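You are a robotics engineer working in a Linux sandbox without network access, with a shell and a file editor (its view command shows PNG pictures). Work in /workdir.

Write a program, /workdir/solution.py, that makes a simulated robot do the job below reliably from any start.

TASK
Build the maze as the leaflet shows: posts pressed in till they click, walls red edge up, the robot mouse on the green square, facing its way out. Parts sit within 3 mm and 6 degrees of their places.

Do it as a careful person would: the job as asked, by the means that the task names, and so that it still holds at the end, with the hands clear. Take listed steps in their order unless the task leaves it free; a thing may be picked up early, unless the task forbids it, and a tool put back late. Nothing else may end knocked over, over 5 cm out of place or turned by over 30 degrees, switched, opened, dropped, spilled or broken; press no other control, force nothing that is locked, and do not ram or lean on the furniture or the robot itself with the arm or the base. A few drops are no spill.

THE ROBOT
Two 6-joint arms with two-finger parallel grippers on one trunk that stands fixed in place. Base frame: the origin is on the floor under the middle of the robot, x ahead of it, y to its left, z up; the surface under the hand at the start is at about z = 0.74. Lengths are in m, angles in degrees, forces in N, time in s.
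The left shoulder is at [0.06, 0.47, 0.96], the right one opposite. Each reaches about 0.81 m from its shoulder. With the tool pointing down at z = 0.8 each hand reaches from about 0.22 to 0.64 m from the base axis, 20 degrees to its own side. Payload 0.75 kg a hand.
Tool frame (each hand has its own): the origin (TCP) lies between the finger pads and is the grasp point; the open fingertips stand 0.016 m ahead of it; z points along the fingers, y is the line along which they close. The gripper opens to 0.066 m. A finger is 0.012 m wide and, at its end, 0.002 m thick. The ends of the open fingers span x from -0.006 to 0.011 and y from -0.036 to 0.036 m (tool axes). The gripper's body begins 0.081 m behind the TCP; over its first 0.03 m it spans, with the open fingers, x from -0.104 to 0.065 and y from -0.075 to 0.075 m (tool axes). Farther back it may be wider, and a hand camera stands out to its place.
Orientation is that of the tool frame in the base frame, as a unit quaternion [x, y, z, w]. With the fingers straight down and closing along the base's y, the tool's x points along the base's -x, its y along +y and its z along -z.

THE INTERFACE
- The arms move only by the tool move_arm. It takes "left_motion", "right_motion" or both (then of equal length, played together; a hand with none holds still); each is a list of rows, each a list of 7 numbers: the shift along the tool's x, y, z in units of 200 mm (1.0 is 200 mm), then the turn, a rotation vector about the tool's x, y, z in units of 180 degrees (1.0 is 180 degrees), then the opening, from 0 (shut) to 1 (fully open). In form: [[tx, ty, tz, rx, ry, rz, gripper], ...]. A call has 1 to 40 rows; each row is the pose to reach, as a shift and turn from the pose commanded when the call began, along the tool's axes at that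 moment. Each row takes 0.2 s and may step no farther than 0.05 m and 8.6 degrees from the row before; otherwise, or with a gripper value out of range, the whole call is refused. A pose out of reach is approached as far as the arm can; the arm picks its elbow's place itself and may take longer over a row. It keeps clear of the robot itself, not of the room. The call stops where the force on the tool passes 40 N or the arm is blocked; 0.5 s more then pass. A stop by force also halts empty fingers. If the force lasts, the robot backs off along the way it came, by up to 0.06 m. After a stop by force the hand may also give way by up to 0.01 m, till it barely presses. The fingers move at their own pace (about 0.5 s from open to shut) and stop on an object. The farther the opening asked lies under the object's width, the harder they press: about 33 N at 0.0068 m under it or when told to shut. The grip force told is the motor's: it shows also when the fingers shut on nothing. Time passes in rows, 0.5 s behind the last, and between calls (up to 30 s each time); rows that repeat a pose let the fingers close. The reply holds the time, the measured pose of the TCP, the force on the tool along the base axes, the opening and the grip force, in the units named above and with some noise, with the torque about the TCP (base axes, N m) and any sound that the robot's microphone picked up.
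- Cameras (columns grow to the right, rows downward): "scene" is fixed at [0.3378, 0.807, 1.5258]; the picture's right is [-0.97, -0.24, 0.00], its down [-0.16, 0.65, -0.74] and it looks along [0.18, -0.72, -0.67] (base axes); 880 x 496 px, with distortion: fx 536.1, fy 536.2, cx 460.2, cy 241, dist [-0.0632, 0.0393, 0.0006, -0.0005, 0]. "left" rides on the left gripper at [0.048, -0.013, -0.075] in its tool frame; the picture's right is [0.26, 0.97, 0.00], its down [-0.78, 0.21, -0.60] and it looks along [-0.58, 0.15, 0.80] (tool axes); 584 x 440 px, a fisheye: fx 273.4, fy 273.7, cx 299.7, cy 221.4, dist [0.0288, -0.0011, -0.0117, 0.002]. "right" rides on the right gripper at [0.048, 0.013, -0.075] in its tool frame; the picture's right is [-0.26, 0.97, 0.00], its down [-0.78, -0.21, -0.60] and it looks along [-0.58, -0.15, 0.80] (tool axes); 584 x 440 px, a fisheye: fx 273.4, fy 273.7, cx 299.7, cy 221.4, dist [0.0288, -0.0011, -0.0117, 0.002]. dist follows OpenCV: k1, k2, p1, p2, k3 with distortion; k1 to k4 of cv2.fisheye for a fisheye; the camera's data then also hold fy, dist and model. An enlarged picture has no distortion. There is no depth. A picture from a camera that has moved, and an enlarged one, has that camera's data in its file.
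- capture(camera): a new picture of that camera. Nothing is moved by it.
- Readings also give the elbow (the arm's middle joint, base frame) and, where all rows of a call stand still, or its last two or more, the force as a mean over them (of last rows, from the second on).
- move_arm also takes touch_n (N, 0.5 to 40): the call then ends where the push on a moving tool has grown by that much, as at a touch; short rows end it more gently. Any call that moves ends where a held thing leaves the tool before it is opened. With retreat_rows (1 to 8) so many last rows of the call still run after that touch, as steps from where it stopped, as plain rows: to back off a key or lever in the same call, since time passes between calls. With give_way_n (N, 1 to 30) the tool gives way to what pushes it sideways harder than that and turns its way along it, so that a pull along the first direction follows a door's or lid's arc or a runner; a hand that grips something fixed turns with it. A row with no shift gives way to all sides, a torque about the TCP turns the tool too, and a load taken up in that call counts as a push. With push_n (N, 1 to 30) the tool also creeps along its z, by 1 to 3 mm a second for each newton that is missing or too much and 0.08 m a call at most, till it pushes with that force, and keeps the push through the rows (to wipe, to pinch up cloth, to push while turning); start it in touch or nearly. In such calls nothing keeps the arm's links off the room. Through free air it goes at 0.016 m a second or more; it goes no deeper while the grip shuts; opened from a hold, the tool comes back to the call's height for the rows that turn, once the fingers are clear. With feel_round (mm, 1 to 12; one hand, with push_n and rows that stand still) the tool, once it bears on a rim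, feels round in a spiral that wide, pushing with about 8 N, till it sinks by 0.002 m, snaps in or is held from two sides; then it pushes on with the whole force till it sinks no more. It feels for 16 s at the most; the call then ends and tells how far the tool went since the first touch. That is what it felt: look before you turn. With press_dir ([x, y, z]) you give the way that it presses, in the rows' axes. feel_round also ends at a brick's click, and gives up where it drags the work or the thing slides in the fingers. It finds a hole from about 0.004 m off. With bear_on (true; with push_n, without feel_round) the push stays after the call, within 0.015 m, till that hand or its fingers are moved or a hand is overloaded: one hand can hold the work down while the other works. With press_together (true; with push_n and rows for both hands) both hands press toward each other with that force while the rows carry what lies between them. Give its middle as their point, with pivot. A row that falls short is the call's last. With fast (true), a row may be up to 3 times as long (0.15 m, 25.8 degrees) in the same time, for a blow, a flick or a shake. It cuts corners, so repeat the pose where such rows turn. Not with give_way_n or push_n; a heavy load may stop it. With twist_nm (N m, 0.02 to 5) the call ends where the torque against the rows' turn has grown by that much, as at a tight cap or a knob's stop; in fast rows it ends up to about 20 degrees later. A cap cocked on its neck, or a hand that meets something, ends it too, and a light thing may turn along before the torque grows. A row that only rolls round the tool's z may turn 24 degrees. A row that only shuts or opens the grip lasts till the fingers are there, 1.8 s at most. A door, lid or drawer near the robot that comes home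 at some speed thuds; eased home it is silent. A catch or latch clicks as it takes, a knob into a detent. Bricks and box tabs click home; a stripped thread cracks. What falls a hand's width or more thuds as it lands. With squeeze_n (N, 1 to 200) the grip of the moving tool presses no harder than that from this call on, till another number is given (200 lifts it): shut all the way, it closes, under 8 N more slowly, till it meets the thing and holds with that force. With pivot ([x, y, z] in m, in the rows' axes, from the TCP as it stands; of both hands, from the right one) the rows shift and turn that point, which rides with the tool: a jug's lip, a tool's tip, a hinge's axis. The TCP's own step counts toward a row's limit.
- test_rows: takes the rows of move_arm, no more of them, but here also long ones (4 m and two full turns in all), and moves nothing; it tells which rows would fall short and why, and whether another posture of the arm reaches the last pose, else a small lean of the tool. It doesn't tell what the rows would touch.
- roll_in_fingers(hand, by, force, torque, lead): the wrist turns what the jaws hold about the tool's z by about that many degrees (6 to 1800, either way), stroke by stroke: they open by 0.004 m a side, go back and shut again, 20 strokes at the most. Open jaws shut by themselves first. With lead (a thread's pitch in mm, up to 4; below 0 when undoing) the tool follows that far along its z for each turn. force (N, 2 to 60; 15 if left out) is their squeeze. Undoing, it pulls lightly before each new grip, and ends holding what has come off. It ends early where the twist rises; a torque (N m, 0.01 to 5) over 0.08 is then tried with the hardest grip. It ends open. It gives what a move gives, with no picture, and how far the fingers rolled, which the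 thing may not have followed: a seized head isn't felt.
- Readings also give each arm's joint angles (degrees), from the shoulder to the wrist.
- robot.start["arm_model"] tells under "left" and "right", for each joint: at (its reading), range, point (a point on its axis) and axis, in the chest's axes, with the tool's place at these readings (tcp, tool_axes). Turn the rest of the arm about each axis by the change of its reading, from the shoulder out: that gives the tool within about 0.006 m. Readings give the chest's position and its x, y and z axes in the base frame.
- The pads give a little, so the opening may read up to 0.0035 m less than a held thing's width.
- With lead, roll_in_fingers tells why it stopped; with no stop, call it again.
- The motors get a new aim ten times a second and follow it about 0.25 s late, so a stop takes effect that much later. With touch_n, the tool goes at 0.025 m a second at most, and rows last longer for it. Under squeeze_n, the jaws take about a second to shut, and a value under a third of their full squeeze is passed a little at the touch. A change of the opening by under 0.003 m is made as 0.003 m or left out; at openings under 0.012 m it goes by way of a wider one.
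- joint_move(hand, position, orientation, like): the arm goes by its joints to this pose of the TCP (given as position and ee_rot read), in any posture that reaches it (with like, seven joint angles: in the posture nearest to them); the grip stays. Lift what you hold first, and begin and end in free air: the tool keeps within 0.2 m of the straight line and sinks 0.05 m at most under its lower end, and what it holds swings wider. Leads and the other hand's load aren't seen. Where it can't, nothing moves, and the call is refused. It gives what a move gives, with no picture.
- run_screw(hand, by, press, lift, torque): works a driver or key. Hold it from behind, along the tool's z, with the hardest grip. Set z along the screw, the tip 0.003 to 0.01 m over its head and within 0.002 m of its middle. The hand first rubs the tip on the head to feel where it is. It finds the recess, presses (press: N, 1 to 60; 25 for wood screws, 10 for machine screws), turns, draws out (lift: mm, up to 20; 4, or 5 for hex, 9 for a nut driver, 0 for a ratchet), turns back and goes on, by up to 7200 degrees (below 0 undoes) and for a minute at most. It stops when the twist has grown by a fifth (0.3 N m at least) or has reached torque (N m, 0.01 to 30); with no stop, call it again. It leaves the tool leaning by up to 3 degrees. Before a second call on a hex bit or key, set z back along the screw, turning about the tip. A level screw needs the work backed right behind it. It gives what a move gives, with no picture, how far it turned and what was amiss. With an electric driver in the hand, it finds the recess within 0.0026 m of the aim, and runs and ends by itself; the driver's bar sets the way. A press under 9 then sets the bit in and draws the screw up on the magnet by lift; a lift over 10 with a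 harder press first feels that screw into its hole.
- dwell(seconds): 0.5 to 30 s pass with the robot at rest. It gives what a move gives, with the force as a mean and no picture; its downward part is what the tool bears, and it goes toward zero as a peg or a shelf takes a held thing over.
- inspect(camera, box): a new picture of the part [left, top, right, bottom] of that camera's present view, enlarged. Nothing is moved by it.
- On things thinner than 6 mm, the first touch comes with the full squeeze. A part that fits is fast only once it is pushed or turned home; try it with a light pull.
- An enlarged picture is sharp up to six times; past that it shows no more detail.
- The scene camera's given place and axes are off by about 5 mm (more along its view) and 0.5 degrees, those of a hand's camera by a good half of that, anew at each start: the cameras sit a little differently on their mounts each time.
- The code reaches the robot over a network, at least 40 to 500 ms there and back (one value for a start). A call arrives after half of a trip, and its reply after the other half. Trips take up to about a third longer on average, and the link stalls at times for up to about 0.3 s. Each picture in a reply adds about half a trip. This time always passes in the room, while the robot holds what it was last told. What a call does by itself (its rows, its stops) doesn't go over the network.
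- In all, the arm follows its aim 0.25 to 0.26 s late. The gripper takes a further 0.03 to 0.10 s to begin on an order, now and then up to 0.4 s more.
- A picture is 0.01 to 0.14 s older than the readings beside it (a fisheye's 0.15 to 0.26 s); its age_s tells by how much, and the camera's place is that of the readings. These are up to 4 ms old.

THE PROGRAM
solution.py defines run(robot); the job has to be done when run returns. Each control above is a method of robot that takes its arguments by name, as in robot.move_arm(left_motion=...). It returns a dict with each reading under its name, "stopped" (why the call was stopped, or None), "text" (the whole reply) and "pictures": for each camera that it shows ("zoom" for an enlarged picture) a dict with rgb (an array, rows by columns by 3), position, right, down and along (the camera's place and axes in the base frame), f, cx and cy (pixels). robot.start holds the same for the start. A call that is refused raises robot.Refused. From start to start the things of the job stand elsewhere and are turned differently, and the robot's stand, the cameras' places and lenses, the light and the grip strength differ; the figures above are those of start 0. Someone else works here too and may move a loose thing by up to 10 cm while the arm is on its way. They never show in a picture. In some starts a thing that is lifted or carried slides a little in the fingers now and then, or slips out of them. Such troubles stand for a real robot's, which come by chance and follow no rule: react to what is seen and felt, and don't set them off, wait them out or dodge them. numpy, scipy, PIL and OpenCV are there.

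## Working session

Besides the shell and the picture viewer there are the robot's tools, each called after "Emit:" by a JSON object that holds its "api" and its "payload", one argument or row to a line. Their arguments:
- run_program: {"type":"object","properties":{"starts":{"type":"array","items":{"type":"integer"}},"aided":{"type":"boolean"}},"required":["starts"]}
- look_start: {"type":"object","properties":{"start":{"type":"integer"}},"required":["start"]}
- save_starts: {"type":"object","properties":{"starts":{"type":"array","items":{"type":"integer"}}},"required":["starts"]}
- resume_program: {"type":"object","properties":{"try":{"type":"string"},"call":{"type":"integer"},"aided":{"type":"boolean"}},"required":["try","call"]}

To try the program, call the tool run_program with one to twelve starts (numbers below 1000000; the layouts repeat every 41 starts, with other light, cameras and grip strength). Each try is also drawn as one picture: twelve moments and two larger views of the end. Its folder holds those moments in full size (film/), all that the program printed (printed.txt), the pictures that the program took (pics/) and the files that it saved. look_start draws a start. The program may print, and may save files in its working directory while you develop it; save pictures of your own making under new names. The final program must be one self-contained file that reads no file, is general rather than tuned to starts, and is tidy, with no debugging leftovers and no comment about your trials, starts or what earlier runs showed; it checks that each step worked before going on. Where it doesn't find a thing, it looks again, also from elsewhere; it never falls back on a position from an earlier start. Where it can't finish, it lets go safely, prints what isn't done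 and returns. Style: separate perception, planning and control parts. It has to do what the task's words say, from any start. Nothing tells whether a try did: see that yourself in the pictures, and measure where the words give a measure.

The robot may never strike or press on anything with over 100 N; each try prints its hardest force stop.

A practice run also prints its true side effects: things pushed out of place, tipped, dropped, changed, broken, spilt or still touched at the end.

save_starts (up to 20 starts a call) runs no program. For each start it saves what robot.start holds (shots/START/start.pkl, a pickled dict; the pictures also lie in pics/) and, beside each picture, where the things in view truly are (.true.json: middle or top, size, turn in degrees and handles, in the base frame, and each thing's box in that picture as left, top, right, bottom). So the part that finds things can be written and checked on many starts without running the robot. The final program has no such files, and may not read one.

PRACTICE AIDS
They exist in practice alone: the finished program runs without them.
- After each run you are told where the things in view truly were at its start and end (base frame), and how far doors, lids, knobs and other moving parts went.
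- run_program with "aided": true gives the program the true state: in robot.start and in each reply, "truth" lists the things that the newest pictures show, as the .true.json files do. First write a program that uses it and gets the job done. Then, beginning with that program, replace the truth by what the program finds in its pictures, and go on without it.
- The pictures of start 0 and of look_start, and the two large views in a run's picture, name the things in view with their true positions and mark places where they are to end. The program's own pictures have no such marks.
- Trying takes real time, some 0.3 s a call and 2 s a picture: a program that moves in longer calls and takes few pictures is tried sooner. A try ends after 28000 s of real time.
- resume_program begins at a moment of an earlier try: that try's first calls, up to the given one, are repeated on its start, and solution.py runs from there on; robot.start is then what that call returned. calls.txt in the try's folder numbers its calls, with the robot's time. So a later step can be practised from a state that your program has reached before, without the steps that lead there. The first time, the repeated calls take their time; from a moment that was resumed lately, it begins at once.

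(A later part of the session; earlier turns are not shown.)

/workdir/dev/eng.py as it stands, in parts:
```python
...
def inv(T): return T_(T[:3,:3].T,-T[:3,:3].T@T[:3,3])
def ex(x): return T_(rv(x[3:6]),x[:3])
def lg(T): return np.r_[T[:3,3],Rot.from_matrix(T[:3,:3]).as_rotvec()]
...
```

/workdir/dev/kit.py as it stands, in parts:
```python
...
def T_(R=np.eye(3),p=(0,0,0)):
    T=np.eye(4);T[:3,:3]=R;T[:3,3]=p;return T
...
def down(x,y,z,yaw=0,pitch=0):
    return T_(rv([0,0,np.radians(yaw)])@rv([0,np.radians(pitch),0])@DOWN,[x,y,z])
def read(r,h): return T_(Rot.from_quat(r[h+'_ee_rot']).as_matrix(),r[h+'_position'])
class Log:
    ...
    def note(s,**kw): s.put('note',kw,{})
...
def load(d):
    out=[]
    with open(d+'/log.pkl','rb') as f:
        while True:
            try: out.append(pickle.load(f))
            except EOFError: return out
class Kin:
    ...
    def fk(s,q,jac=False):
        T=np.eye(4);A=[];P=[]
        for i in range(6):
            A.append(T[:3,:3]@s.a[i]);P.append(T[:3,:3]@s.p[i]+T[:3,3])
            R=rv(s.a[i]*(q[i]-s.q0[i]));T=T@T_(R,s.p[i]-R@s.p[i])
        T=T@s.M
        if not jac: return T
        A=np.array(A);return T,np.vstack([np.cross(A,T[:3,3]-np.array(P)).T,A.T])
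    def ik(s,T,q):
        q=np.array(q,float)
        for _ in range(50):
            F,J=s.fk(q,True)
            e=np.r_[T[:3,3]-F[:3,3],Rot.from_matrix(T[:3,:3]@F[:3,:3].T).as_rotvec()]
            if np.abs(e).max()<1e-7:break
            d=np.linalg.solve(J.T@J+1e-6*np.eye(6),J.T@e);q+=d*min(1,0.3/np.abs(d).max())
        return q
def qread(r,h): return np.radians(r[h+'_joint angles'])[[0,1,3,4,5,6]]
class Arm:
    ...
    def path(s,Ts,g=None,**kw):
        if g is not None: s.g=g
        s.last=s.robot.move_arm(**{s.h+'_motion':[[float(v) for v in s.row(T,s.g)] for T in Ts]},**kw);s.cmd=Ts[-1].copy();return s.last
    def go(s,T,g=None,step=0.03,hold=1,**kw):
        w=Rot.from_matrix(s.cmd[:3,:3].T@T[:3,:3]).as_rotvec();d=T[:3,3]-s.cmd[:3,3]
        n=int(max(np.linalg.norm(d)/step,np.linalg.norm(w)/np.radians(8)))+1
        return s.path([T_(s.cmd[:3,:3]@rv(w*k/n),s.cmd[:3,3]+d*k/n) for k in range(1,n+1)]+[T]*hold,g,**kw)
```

```bash
cd /workdir/dev; cat > t6.py <<'E'
from t2 import *
out=pickle.load(open('cal.pkl','rb'));B=T_(p=[0.565,0,0.752])
np.set_printoptions(suppress=True,precision=2,linewidth=170)
for st in (0,2):
 for h in('left','right'):
  O=[o for o in out if o['st']==st and o['h']==h]
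  k=Kin(O[0]['model']);C=ex(np.mean([lg(inv(read(o['mv'],h))@o['v'].T) for o in O],0))
  Z=[(a,b) for a,b in zip(O,O[1:]) if b['nm']=='inspect' and len(b['o'][1])>150]
  print(st,h,'fish vs zoom',np.array([lg(a['o'][0]@inv(b['o'][0])) for a,b in Z]).mean(0)*1000,np.array([lg(a['o'][0]@inv(b['o'][0])) for a,b in Z]).std(0)*1000)
  O=[o for o in O if o['nm']=='capture' and len(o['o'][1])>190]
  Q=np.array([k.ik(o['v'].T@inv(C),qread(o['mv'],h)) for o in O]);M=[B@inv(o['o'][0]) for o in O]
  QC=np.array([o['note']['qc'] if 'qc' in o['note'] else k.ik(o['note']['cmd'],q) for o,q in zip(O,Q)])
  big=np.array(['cmd' in o['note'] for o in O])
  def grav(q):
      T,J=k.fk(q,True);P=T[:3,3];W=P-0.2*T[:3,2];g=np.array([0,0,-1.]);t=np.zeros(6)
      for j in (3,4,5): t[j]=(J[:3,j]+np.cross(J[3:,j],-0.11*T[:3,2]-0.015*T[:3,0]))@g/0.09
      for j in (1,2): t[j]=(J[:3,j]+np.cross(J[3:,j],-0.2*T[:3,2]))@g/0.4
      return t
  G=np.array([grav(q) for q in Q])
  def res(x,mode,sel):
      r=[]
      for q,m,g in zip(Q[sel],np.array(M)[sel],G[sel]):
          dq=x[12:18].copy()
          if mode>0: dq+=x[18:24]*g
          if mode>1: dq+=x[24:30]*(q-Q.mean(0))
          F=ex(x[:6])@k.fk(q+dq)
          r.append(lg(inv(F)@m@inv(C@ex(x[6:12])))*[1,1,1,.2,.2,.2])
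      return np.r_[np.ravel(r)*1000,x[:3]/0.005,x[3:6]/0.002,x[6:9]/0.003,x[9:12]/0.005,x[12:]/0.05]
  for mode in (0,1,2):
    s=least_squares(res,np.zeros(30),args=(mode,big));R=s.fun[:6*big.sum()].reshape(-1,6)
    print(' mode',mode,'rms',R.std(0)*[1,1,1,.287,.287,.287],'B',s.x[:3]*1000,np.degrees(s.x[3:6]),'X',s.x[6:9]*1000,np.degrees(s.x[9:12]));print('    ',np.degrees(s.x[12:18]),np.degrees(s.x[18:24]),s.x[24:])
  if st==0:
    x=s.x
    for q,m,qc in list(zip(Q[~big],np.array(M)[~big],QC[~big]))[::2]:
        qt=k.ik(inv(ex(x[:6]))@m@inv(C@ex(x[6:12])),q);print('     ',np.degrees(qt-q),np.degrees(qc-q))
E
python3 t6.py
```

```text
0 left fish vs zoom [ 0.   -0.27  0.66  0.67 -0.87 -0.18] [1.66 1.22 1.38 3.86 3.37 3.05]
 mode 0 rms [0.97 3.65 3.07 0.39 0.25 0.19] B [-2.92  3.41 -1.73] [ 0.22 -0.23  0.01] X [-0.13 -0.38 -0.79] [-0.19  0.21  0.15]
     [-0.31 -0.17  0.53  0.47 -3.38  0.67] [0. 0. 0. 0. 0. 0.] [0. 0. 0. 0. 0. 0.]
 mode 1 rms [0.97 3.6  3.03 0.39 0.27 0.19] B [-2.05  1.99 -4.78] [ 0.21 -0.2   0.01] X [-0.15 -0.31 -1.66] [-0.08  0.22  0.15]
     [-0.34 -1.79  0.44  0.44 -3.35  0.65] [-0.    0.81  0.72 -0.18 -0.14  0.24] [0. 0. 0. 0. 0. 0.]
 mode 2 rms [0.94 3.59 2.98 0.37 0.28 0.17] B [-1.58  2.44 -7.17] [ 0.25 -0.22  0.01] X [-0.26 -0.18 -1.6 ] [-0.06  0.21  0.15]
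     [-0.37  0.88 -1.64  0.51 -3.16  0.61] [-0.   -1.4   3.68 -0.09 -0.16 -0.25] [ 0.    0.03  0.   -0.   -0.   -0.  ]
      [-0.34 -0.64  0.65  0.56 -3.32  0.5 ] [ 0.13 -0.03 -0.69  0.03 -1.04  0.12]
      [-0.36 -0.67  0.69  0.48 -3.37  0.58] [ 0.21 -0.34 -0.17  0.23 -0.63  0.31]
      [-0.41 -0.66  0.68  0.52 -3.39  0.53] [ 0.28 -0.62  0.27  0.18 -0.94  0.47]
      [-0.36 -0.71  0.73  0.4  -3.42  0.53] [ 0.3  -0.91  0.42  0.04 -0.99  0.25]
      [-0.4  -0.72  0.72  0.47 -3.46  0.51] [ 0.23 -1.17  0.44  0.03 -0.78  0.26]
      [-0.33 -0.71  0.78  0.95 -3.03  0.58] [-0.31 -0.86 -0.05  0.13 -1.11 -0.35]
      [-0.25 -0.74  0.82  0.45 -3.46  0.54] [-0.31 -0.58 -0.49 -0.42 -1.37 -0.03]
      [-0.2  -0.72  0.89  0.46 -3.38  0.59] [-0.22 -0.31 -0.38 -0.45 -1.41 -0.06]
      [-0.18 -0.71  0.76  0.47 -3.29  0.66] [-0.1  -0.07 -0.25 -0.48 -1.32  0.43]
      [-0.34 -0.68  0.72  0.74 -3.2   0.31] [-0.33 -0.15  0.06  0.07 -1.39 -0.12]
      [-0.19 -0.77  0.78  0.56 -3.39  0.52] [-0.1  -0.05 -0.33 -0.57 -1.39  0.29]
      [-0.26 -0.77  0.86  0.6  -3.38  0.58] [-0.27  0.09 -0.56 -0.5  -1.41  0.18]
      [-0.24 -0.72  0.78  0.55 -3.41  0.61] [-0.27 -0.05 -0.16 -0.44 -1.63  0.32]
      [-0.38 -0.71  0.7   0.55 -3.33  0.52] [ 0.11 -0.34  0.27  0.24 -1.15  0.09]
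      [-0.36 -0.7   0.65  0.5  -3.34  0.53] [ 0.29 -0.63  0.11 -0.22 -0.93  0.27]
      [-0.37 -0.68  0.65  0.53 -3.37  0.44] [ 0.23 -0.89  0.45  0.16 -1.23 -0.02]
      [-0.32 -0.63  0.58  0.35 -3.62  0.51] [ 0.19 -1.09  0.3   0.16 -1.15 -0.04]
      [-0.36 -0.65  0.61  0.61 -3.28  0.43] [ 0.11 -1.06  0.35  0.11 -1.27 -0.1 ]
      [-0.33 -0.66  0.61  0.53 -3.29  0.5 ] [ 0.07 -1.01  0.33  0.09 -1.28 -0.11]
0 right fish vs zoom [-0.22 -0.13  0.09  0.73 -0.48 -0.36] [0.56 0.37 0.24 1.74 2.12 1.61]
 mode 0 rms [0.32 0.31 0.33 0.1  0.13 0.06] B [ 6.16 -0.63 -1.24] [-0.05 -0.05  0.03] X [-1.37 -1.09 -6.01] [-0.24  0.01  0.02]
     [-0.08 -0.07  0.24  0.04  0.05  0.65] [0. 0. 0. 0. 0. 0.] [0. 0. 0. 0. 0. 0.]
 mode 1 rms [0.32 0.3  0.32 0.1  0.13 0.06] B [ 6.16 -0.72 -1.5 ] [-0.05 -0.05  0.03] X [-1.39 -1.02 -6.14] [-0.21 -0.    0.02]
     [-0.07 -0.01  0.07  0.03  0.07  0.66] [ 0.   -0.05  0.23 -0.07 -0.05  0.08] [0. 0. 0. 0. 0. 0.]
 mode 2 rms [0.32 0.28 0.32 0.1  0.12 0.06] B [ 6.35 -0.58 -1.51] [-0.06 -0.04  0.03] X [-1.43 -1.28 -6.03] [-0.2  -0.    0.02]
     [-0.07  0.08  0.3   0.04  0.11  0.65] [-0.   -0.21  0.09 -0.12 -0.2  -0.02] [ 0. -0. -0. -0. -0.  0.]
      [-0.06 -0.14  0.26 -0.04  0.13  0.75] [ 0.24 -0.06 -0.02 -0.13 -1.45  0.65]
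      [-0.1  -0.12  0.19 -0.18  0.07  0.76] [ 0.12 -0.36  0.49  0.14 -1.49  0.44]
      [-0.19 -0.13  0.27 -0.04  0.07  0.68] [ 0.23 -0.68  1.06  0.12 -1.74  0.64]
      [-0.08 -0.11  0.1  -0.16  0.16  0.79] [ 0.37 -0.93  0.69 -0.19 -1.44  0.75]
      [-0.11 -0.14  0.18 -0.2   0.17  0.8 ] [ 0.25 -1.24  0.66  0.03 -1.3   0.56]
      [-0.07 -0.14  0.46 -0.03  0.05  0.74] [-0.27 -0.91  0.58 -0.03 -2.22  0.03]
      [ 0.   -0.2   0.33 -0.1   0.12  0.85] [-0.48 -0.65  0.28  0.08 -1.97 -0.26]
      [-0.03 -0.15  0.26 -0.04  0.14  0.77] [-0.42 -0.32  0.18 -0.38 -1.99 -0.  ]
      [-0.08 -0.16  0.26  0.09  0.26  0.72] [-0.58 -0.05  0.24  0.11 -1.76 -0.25]
      [-0.01 -0.21  0.38  0.02  0.11  0.71] [-0.46 -0.11  0.42 -0.22 -2.09 -0.17]
      [-0.03 -0.14  0.23  0.27  0.66  0.71] [-0.4   0.01  0.18 -0.1  -1.65 -0.04]
      [-0.06 -0.15  0.26  0.02  0.15  0.69] [-0.39 -0.03  0.15 -0.46 -1.87  0.13]
      [ 0.05 -0.13  0.16  0.    0.25  0.83] [-0.32  0.02  0.16 -0.7  -2.17  0.51]
      [-0.09 -0.16  0.3  -0.26 -0.01  0.67] [ 0.17 -0.42  0.89 -0.27 -1.71  0.45]
      [-0.15 -0.05  0.12  0.02  0.18  0.65] [ 0.24 -0.61  0.72 -0.08 -1.72  0.68]
      [-0.15 -0.16  0.23 -0.03  0.14  0.69] [ 0.3  -1.01  1.19 -0.31 -1.62  0.8 ]
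      [-0.14 -0.12  0.19 -0.08  0.19  0.73] [ 0.27 -1.24  1.1   0.02 -1.77  0.73]
      [-0.05 -0.18  0.31 -0.07  0.1   0.78] [ 0.2  -1.2   1.06  0.04 -1.83  0.65]
      [-0.07 -0.13  0.24 -0.01  0.14  0.72] [ 0.14 -1.08  0.95  0.06 -1.84  0.58]
2 left fish vs zoom [ 0.11  0.01  0.1   1.53 -0.97  0.06] [0.52 0.4  0.3  1.84 1.93 1.24]
 mode 0 rms [0.26 0.41 0.51 0.1  0.13 0.09] B [ 6.62  1.   -0.92] [ 0.07 -0.02 -0.03] X [ 3.22 -0.37 -2.1 ] [-0.04  0.13  0.09]
     [-0.24 -0.06  0.09  0.5   0.21 -2.3 ] [0. 0. 0. 0. 0. 0.] [0. 0. 0. 0. 0. 0.]
 mode 1 rms [0.28 0.39 0.5  0.1  0.13 0.08] B [ 6.39  0.67 -1.9 ] [ 0.07 -0.01 -0.03] X [ 3.22 -0.19 -2.51] [0.07 0.13 0.09]
     [-0.25 -0.12 -0.17  0.48  0.23 -2.31] [ 0.   -0.02  0.36 -0.22 -0.09  0.08] [0. 0. 0. 0. 0. 0.]
 mode 2 rms [0.28 0.39 0.5  0.09 0.12 0.08] B [ 6.46  0.69 -2.6 ] [ 0.07 -0.01 -0.03] X [ 3.19 -0.2  -2.54] [0.09 0.14 0.1 ]
     [-0.26  0.14 -0.45  0.48  0.32 -2.32] [-0.   -0.26  0.74 -0.29 -0.15 -0.09] [ 0.  0.  0. -0. -0. -0.]
2 right fish vs zoom [-0.24 -0.13  0.11  0.76 -0.3  -0.19] [0.52 0.4  0.37 1.56 1.76 1.77]
 mode 0 rms [1.87 2.79 1.04 0.32 0.29 0.12] B [ 6.96 -1.11 -4.71] [-0.06 -0.06  0.03] X [1.24 2.15 1.61] [-0.2   0.08  0.11]
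     [ 1.11 -0.49  0.61 -2.33 -0.48  5.02] [0. 0. 0. 0. 0. 0.] [0. 0. 0. 0. 0. 0.]
 mode 1 rms [1.78 2.66 1.04 0.33 0.31 0.11] B [ 8.99 -1.23 -8.08] [-0.11 -0.08  0.04] X [1.45 2.86 0.66] [-0.13  0.04  0.08]
     [ 1.13 -1.04 -0.94 -2.26 -0.43  5.01] [-0.    0.06  2.85 -0.11 -0.27  0.07] [0. 0. 0. 0. 0. 0.]
 mode 2 rms [1.8  2.6  0.99 0.34 0.32 0.11] B [ 8.09 -1.45 -7.57] [-0.09 -0.07  0.04] X [1.26 2.94 0.62] [-0.13  0.03  0.07]
     [ 1.14  0.2  -1.37 -2.28 -0.47  5.02] [-0.   -0.74  3.06 -0.17 -0.09 -0.05] [-0.    0.01 -0.   -0.    0.   -0.  ]
```

```bash
cd /workdir; cat > solution.py <<'E'
import sys,os; sys.path.insert(0,'/workdir/dev')
from kit import *
def run(robot):
    robot=Log(robot);rng=np.random.default_rng(0)
    R=Arm(robot,'right');R.go(down(0.35,-0.35,1.0))
    A=Arm(robot,'left')
    T=down(0.58,0.03,0.87,-40,-40)
    r=robot.joint_move(hand='left',position=T[:3,3].tolist(),orientation=Rot.from_matrix(T[:3,:3]).as_quat().tolist());A.cmd=T.copy()
    def n(tag): robot.note(tag=tag,cmd=A.cmd)
    n('jm')
    robot.dwell(seconds=1);n('dwell')
    for k in range(8): A.path([T]);n('still')
    for k in range(8): A.path([T_(p=[0,0,0.0001*(k%2==0)])@T]);n('tiny')
    for k in range(8): A.path([T_(p=[0,0,0.0001*(k%2==0)])@T]*4);n('tiny4')
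    for k in range(16): A.path([T_(p=[0.0005*k,0.0005*k,0])@T]*3);n('step')
    for k in range(6):
        A.path([T_(p=[0,0,0.02])@T]*3);n('up')
        A.path([T_(p=[0,0,0.02-0.002*j]) @T for j in range(1,11)]+[T]*2);n('down')
    q0=A.kin.ik(T,qread(A.last,'left'))
    for k in range(8):
        q0=q0+np.radians(rng.normal(size=6)*0.3)
        A.path([A.kin.fk(q0+np.radians([1,1.6,1.4,1.2,1,1])*a*(-1)**j) for j,a in enumerate(np.linspace(1,0,10)) for _ in range(2)]);n('dither')
    for k in range(16): A.path([T_(p=[0,0,0.001*-k])@T]*3);n('zstep')
E
cat > dev/t7.py <<'E'
from kit import *
import sys
np.set_printoptions(suppress=True,precision=2,linewidth=170)
L=load(sys.argv[1]);k=Kin(L[0][2]['arm_model']['left'])
for i,(n,kw,r) in enumerate(L):
    if n=='note':
        r=L[i-1][2];T=read(r,'left');q=k.ik(T,qread(r,'left'));qc=k.ik(kw['cmd'],q)
        print(kw['tag'],r['clock'],((T[:3,3]-[.58,.03,.87])*1000).round(1),((T[:3,3]-kw['cmd'][:3,3])*1000).round(1),np.degrees(qc-qread(r,'left')).round(1))
E
```

```text
(no output)
```

Emit:
{"api": "run_program", "payload": {
  "starts": [0],
  "aided": true
}}

```text
start 0: the program crashed; ended at 73 s after 56 calls; force stops 0; side effects: none; picture: runs/008_start0/film.png
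truly, at the start (base frame, m): maze wall middle [0.344, -0.26, 0.76], turned -89.0 degrees; maze wall middle [0.395, -0.229, 0.76], turned -70.0 degrees; maze wall middle [0.472, -0.284, 0.76], turned -82.0 degrees; maze wall middle [0.537, -0.32, 0.76], turned -111.0 degrees; maze wall middle [0.61, -0.316, 0.76], turned -99.0 degrees; maze wall middle [0.704, -0.334, 0.76], turned -105.0 degrees; goal beacon middle [0.645, 0.265, 0.77], turned 90.0 degrees; robot mouse middle [0.603, 0.413, 0.756], turned -50.0 degrees; maze post middle [0.455, 0.325, 0.768], turned -90.0 degrees; maze post middle [0.505, 0.325, 0.768], turned -90.0 degrees; maze post middle [0.555, 0.325, 0.768], turned -90.0 degrees; maze post middle [0.455, 0.275, 0.768], turned -90.0 degrees; maze post middle [0.505, 0.275, 0.768], turned -90.0 degrees; maze post middle [0.555, 0.275, 0.768], turned -90.0 degrees
truly, at the end (base frame, m): maze wall middle [0.344, -0.26, 0.76], turned -89.0 degrees; maze wall middle [0.395, -0.229, 0.76], turned -70.0 degrees; maze wall middle [0.472, -0.284, 0.76], turned -82.0 degrees; maze wall middle [0.537, -0.32, 0.76], turned -111.0 degrees; maze wall middle [0.61, -0.316, 0.76], turned -99.0 degrees; maze wall middle [0.704, -0.334, 0.76], turned -105.0 degrees; goal beacon middle [0.645, 0.265, 0.77], turned 90.0 degrees; robot mouse middle [0.603, 0.413, 0.756], turned -50.0 degrees; maze post middle [0.455, 0.325, 0.768], turned -90.0 degrees; maze post middle [0.505, 0.325, 0.768], turned -90.0 degrees; maze post middle [0.555, 0.325, 0.768], turned -90.0 degrees; maze post middle [0.455, 0.275, 0.768], turned -90.0 degrees; maze post middle [0.505, 0.275, 0.768], turned -90.0 degrees; maze post middle [0.555, 0.275, 0.768], turned -90.0 degrees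; leaflet middle [0.85, 0.022, 0.873], turned -93.0 degrees
Traceback (most recent call last):
  File "solution.py", line 22, in run
    A.path([A.kin.fk(q0+np.radians([1,1.6,1.4,1.2,1,1])*a*(-1)**j) for j,a in enumerate(np.linspace(1,0,10)) for _ in range(2)]);n('dither')
    ~~~~~~^^^^^^^^^^^^^^^^^^^^^^^^^^^^^^^^^^^^^^^^^^^^^^^^^^^^^^^^^^^^^^^^^^^^^^^^^^^^^^^^^^^^^^^^^^^^^^^^^^^^^^^^^^^^^^^^^^^^^^
  File "/workdir/dev/kit.py", line 60, in path
    s.last=s.robot.move_arm(**{s.h+'_motion':[[float(v) for v in s.row(T,s.g)] for T in Ts]},**kw);s.cmd=Ts[-1].copy();return s.last
           ~~~~~~~~~~~~~~~~^^^^^^^^^^^^^^^^^^^^^^^^^^^^^^^^^^^^^^^^^^^^^^^^^^^^^^^^^^^^^^^^^^^^^^^
  File "/workdir/dev/kit.py", line 21, in f
    r=getattr(s.r,name)(**kw);s.n+=1;s.put(name,kw,r);return r
Refused: row 3 steps farther than a row can; nothing moved
```

```bash
cd /workdir/dev; python3 t7.py /workdir/runs/008_start0
```

```text
jm 4.7 [ -6.5   3.2 -15.7] [ -6.5   3.2 -15.7] [-0.1 -0.5 -1.1 -0.4 -0.3  0.3]
dwell 6.3 [ -6.1   2.8 -15.4] [ -6.1   2.8 -15.4] [-0.1 -0.6 -1.  -0.4 -0.2  0.3]
still 7.0 [ -6.    2.8 -15.3] [ -6.    2.8 -15.3] [-0.1 -0.6 -1.  -0.4 -0.2  0.3]
still 7.8 [ -5.7   2.9 -15. ] [ -5.7   2.9 -15. ] [-0.1 -0.6 -1.  -0.4 -0.2  0.3]
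still 8.6 [ -5.6   2.9 -15. ] [ -5.6   2.9 -15. ] [-0.1 -0.6 -1.  -0.4 -0.2  0.3]
still 9.3 [ -5.5   2.9 -14.9] [ -5.5   2.9 -14.9] [-0.1 -0.6 -0.9 -0.4 -0.2  0.3]
still 10.1 [ -5.4   2.9 -14.8] [ -5.4   2.9 -14.8] [-0.1 -0.6 -0.9 -0.4 -0.2  0.3]
still 10.9 [ -5.3   2.8 -14.8] [ -5.3   2.8 -14.8] [-0.1 -0.6 -0.9 -0.4 -0.2  0.3]
still 11.7 [ -5.2   2.8 -14.8] [ -5.2   2.8 -14.8] [-0.  -0.7 -0.9 -0.4 -0.2  0.3]
still 12.4 [ -5.2   2.5 -14.9] [ -5.2   2.5 -14.9] [-0.  -0.7 -0.9 -0.4 -0.2  0.3]
tiny 13.2 [ -5.1   2.5 -14.9] [ -5.1   2.5 -15. ] [-0.  -0.7 -0.8 -0.4 -0.2  0.3]
tiny 14.0 [ -5.    2.5 -14.9] [ -5.    2.5 -14.9] [-0.  -0.7 -0.8 -0.5 -0.2  0.3]
tiny 14.7 [ -5.    2.5 -14.9] [ -5.    2.5 -15. ] [-0.  -0.7 -0.8 -0.5 -0.2  0.3]
tiny 15.5 [ -4.9   2.5 -14.9] [ -4.9   2.5 -14.9] [-0.  -0.7 -0.8 -0.5 -0.2  0.3]
tiny 16.3 [ -4.8   2.4 -14.9] [ -4.8   2.4 -15. ] [-0.  -0.7 -0.8 -0.5 -0.2  0.3]
tiny 17.0 [ -4.8   2.4 -14.9] [ -4.8   2.4 -14.9] [-0.  -0.7 -0.8 -0.5 -0.2  0.3]
tiny 17.8 [ -4.7   2.4 -14.9] [ -4.7   2.4 -15. ] [-0.  -0.7 -0.7 -0.5 -0.2  0.3]
tiny 18.6 [ -4.6   2.5 -14.6] [ -4.6   2.5 -14.6] [-0.  -0.7 -0.8 -0.5 -0.1  0.4]
tiny4 19.9 [ -4.5   2.4 -14.7] [ -4.5   2.4 -14.8] [-0.  -0.7 -0.8 -0.5  0.   0.4]
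tiny4 21.3 [ -4.4   2.5 -14.8] [ -4.4   2.5 -14.8] [-0.  -0.7 -0.8 -0.5 -0.   0.4]
tiny4 22.7 [ -4.4   2.6 -15. ] [ -4.4   2.6 -15.1] [-0.  -0.8 -0.8 -0.5  0.   0.4]
tiny4 24.1 [ -4.4   2.7 -15.1] [ -4.4   2.7 -15.1] [-0.  -0.8 -0.8 -0.5 -0.   0.4]
tiny4 25.4 [ -4.3   2.8 -15.5] [ -4.3   2.8 -15.6] [-0.  -0.8 -0.8 -0.5  0.   0.4]
tiny4 26.8 [ -4.3   2.9 -15.6] [ -4.3   2.9 -15.6] [-0.  -0.8 -0.8 -0.5 -0.   0.4]
tiny4 28.2 [ -4.2   2.9 -15.6] [ -4.2   2.9 -15.7] [-0.  -0.8 -0.7 -0.5  0.   0.4]
tiny4 29.5 [ -4.1   2.9 -15.6] [ -4.1   2.9 -15.6] [-0.  -0.8 -0.7 -0.5 -0.   0.4]
step 30.7 [ -4.1   2.9 -15.6] [ -4.1   2.9 -15.6] [-0.  -0.8 -0.7 -0.5 -0.   0.4]
step 31.9 [ -4.1   2.9 -15.7] [ -4.6   2.4 -15.7] [-0.1 -0.8 -0.8 -0.4  0.   0.4]
step 33.0 [ -4.2   2.8 -15.8] [ -5.2   1.8 -15.8] [-0.2 -0.9 -0.8 -0.4  0.   0.3]
step 34.2 [ -4.2   2.8 -15.9] [ -5.7   1.3 -15.9] [-0.2 -0.8 -0.8 -0.4  0.   0.3]
step 35.4 [ -3.7   3.3 -15.8] [ -5.7   1.3 -15.8] [-0.2 -0.8 -0.9 -0.4  0.1  0.4]
step 36.5 [ -3.1   3.8 -16.1] [ -5.6   1.3 -16.1] [-0.2 -0.8 -0.9 -0.4  0.1  0.3]
step 37.7 [ -2.7   4.3 -16.2] [ -5.7   1.3 -16.2] [-0.1 -0.8 -0.9 -0.4  0.1  0.4]
step 38.9 [ -2.4   4.9 -16.1] [ -5.9   1.4 -16.1] [-0.1 -0.8 -0.9 -0.3  0.1  0.4]
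step 40.0 [ -2.1   5.4 -16.2] [ -6.1   1.4 -16.2] [-0.2 -0.8 -1.  -0.4  0.1  0.4]
step 41.2 [ -2.    5.3 -16.3] [ -6.5   0.8 -16.3] [-0.3 -0.8 -1.  -0.3  0.1  0.2]
step 42.4 [ -1.6   5.7 -16.4] [ -6.6   0.7 -16.4] [-0.2 -0.7 -1.  -0.3  0.1  0.2]
step 43.5 [ -1.    6.5 -16.5] [ -6.5   1.  -16.5] [-0.2 -0.7 -1.1 -0.3  0.2  0.3]
step 44.7 [ -0.7   6.9 -16.6] [ -6.7   0.9 -16.6] [-0.3 -0.7 -1.1 -0.3  0.2  0.2]
step 45.9 [  0.3   7.8 -16.5] [ -6.2   1.3 -16.5] [-0.2 -0.8 -1.  -0.3  0.1  0.3]
step 47.0 [  0.6   8.1 -16.5] [ -6.4   1.1 -16.5] [-0.2 -0.8 -1.2 -0.4  0.1  0.3]
step 48.2 [  1.5   9.1 -16.6] [ -6.    1.6 -16.6] [-0.2 -0.8 -1.1 -0.4  0.1  0.4]
up 49.4 [ -6.4   6.4 -16. ] [ -6.4   6.4 -36. ] [ 0.2 -2.1 -1.7 -0.5  0.5  0.7]
down 52.4 [ -2.6   2.9 -11.7] [ -2.6   2.9 -11.7] [ 0.1 -0.5 -0.7 -0.6 -0.   0.7]
up 53.5 [ -6.3   6.4 -14.6] [ -6.3   6.4 -34.6] [ 0.2 -2.  -1.6 -0.4  0.4  0.6]
down 56.5 [ -3.    3.4 -12.4] [ -3.    3.4 -12.4] [ 0.1 -0.5 -0.9 -0.6  0.1  0.6]
up 57.7 [ -6.6   6.8 -15.3] [ -6.6   6.8 -35.3] [ 0.2 -2.  -1.7 -0.4  0.4  0.6]
down 60.6 [ -3.7   3.7 -12.8] [ -3.7   3.7 -12.8] [ 0.1 -0.4 -1.1 -0.6  0.2  0.7]
up 61.8 [ -6.8   6.7 -15. ] [ -6.8   6.7 -35. ] [ 0.1 -1.9 -1.8 -0.4  0.4  0.5]
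down 64.8 [ -2.7   2.7 -10.1] [ -2.7   2.7 -10.1] [ 0.1 -0.4 -0.7 -0.6  0.1  0.6]
up 65.9 [ -6.8   6.5 -14.1] [ -6.8   6.5 -34.1] [ 0.1 -1.8 -1.9 -0.4  0.5  0.6]
down 68.9 [ -3.    3.  -10.3] [ -3.    3.  -10.3] [ 0.1 -0.3 -0.8 -0.5 -0.   0.6]
up 70.1 [ -5.1   5.2 -10. ] [ -5.1   5.2 -30. ] [ 0.1 -1.8 -1.1 -0.3  0.1  0.5]
down 73.0 [-2.7  2.2 -9.4] [-2.7  2.2 -9.4] [ 0.1 -0.3 -0.7 -0.6  0.1  0.6]
```

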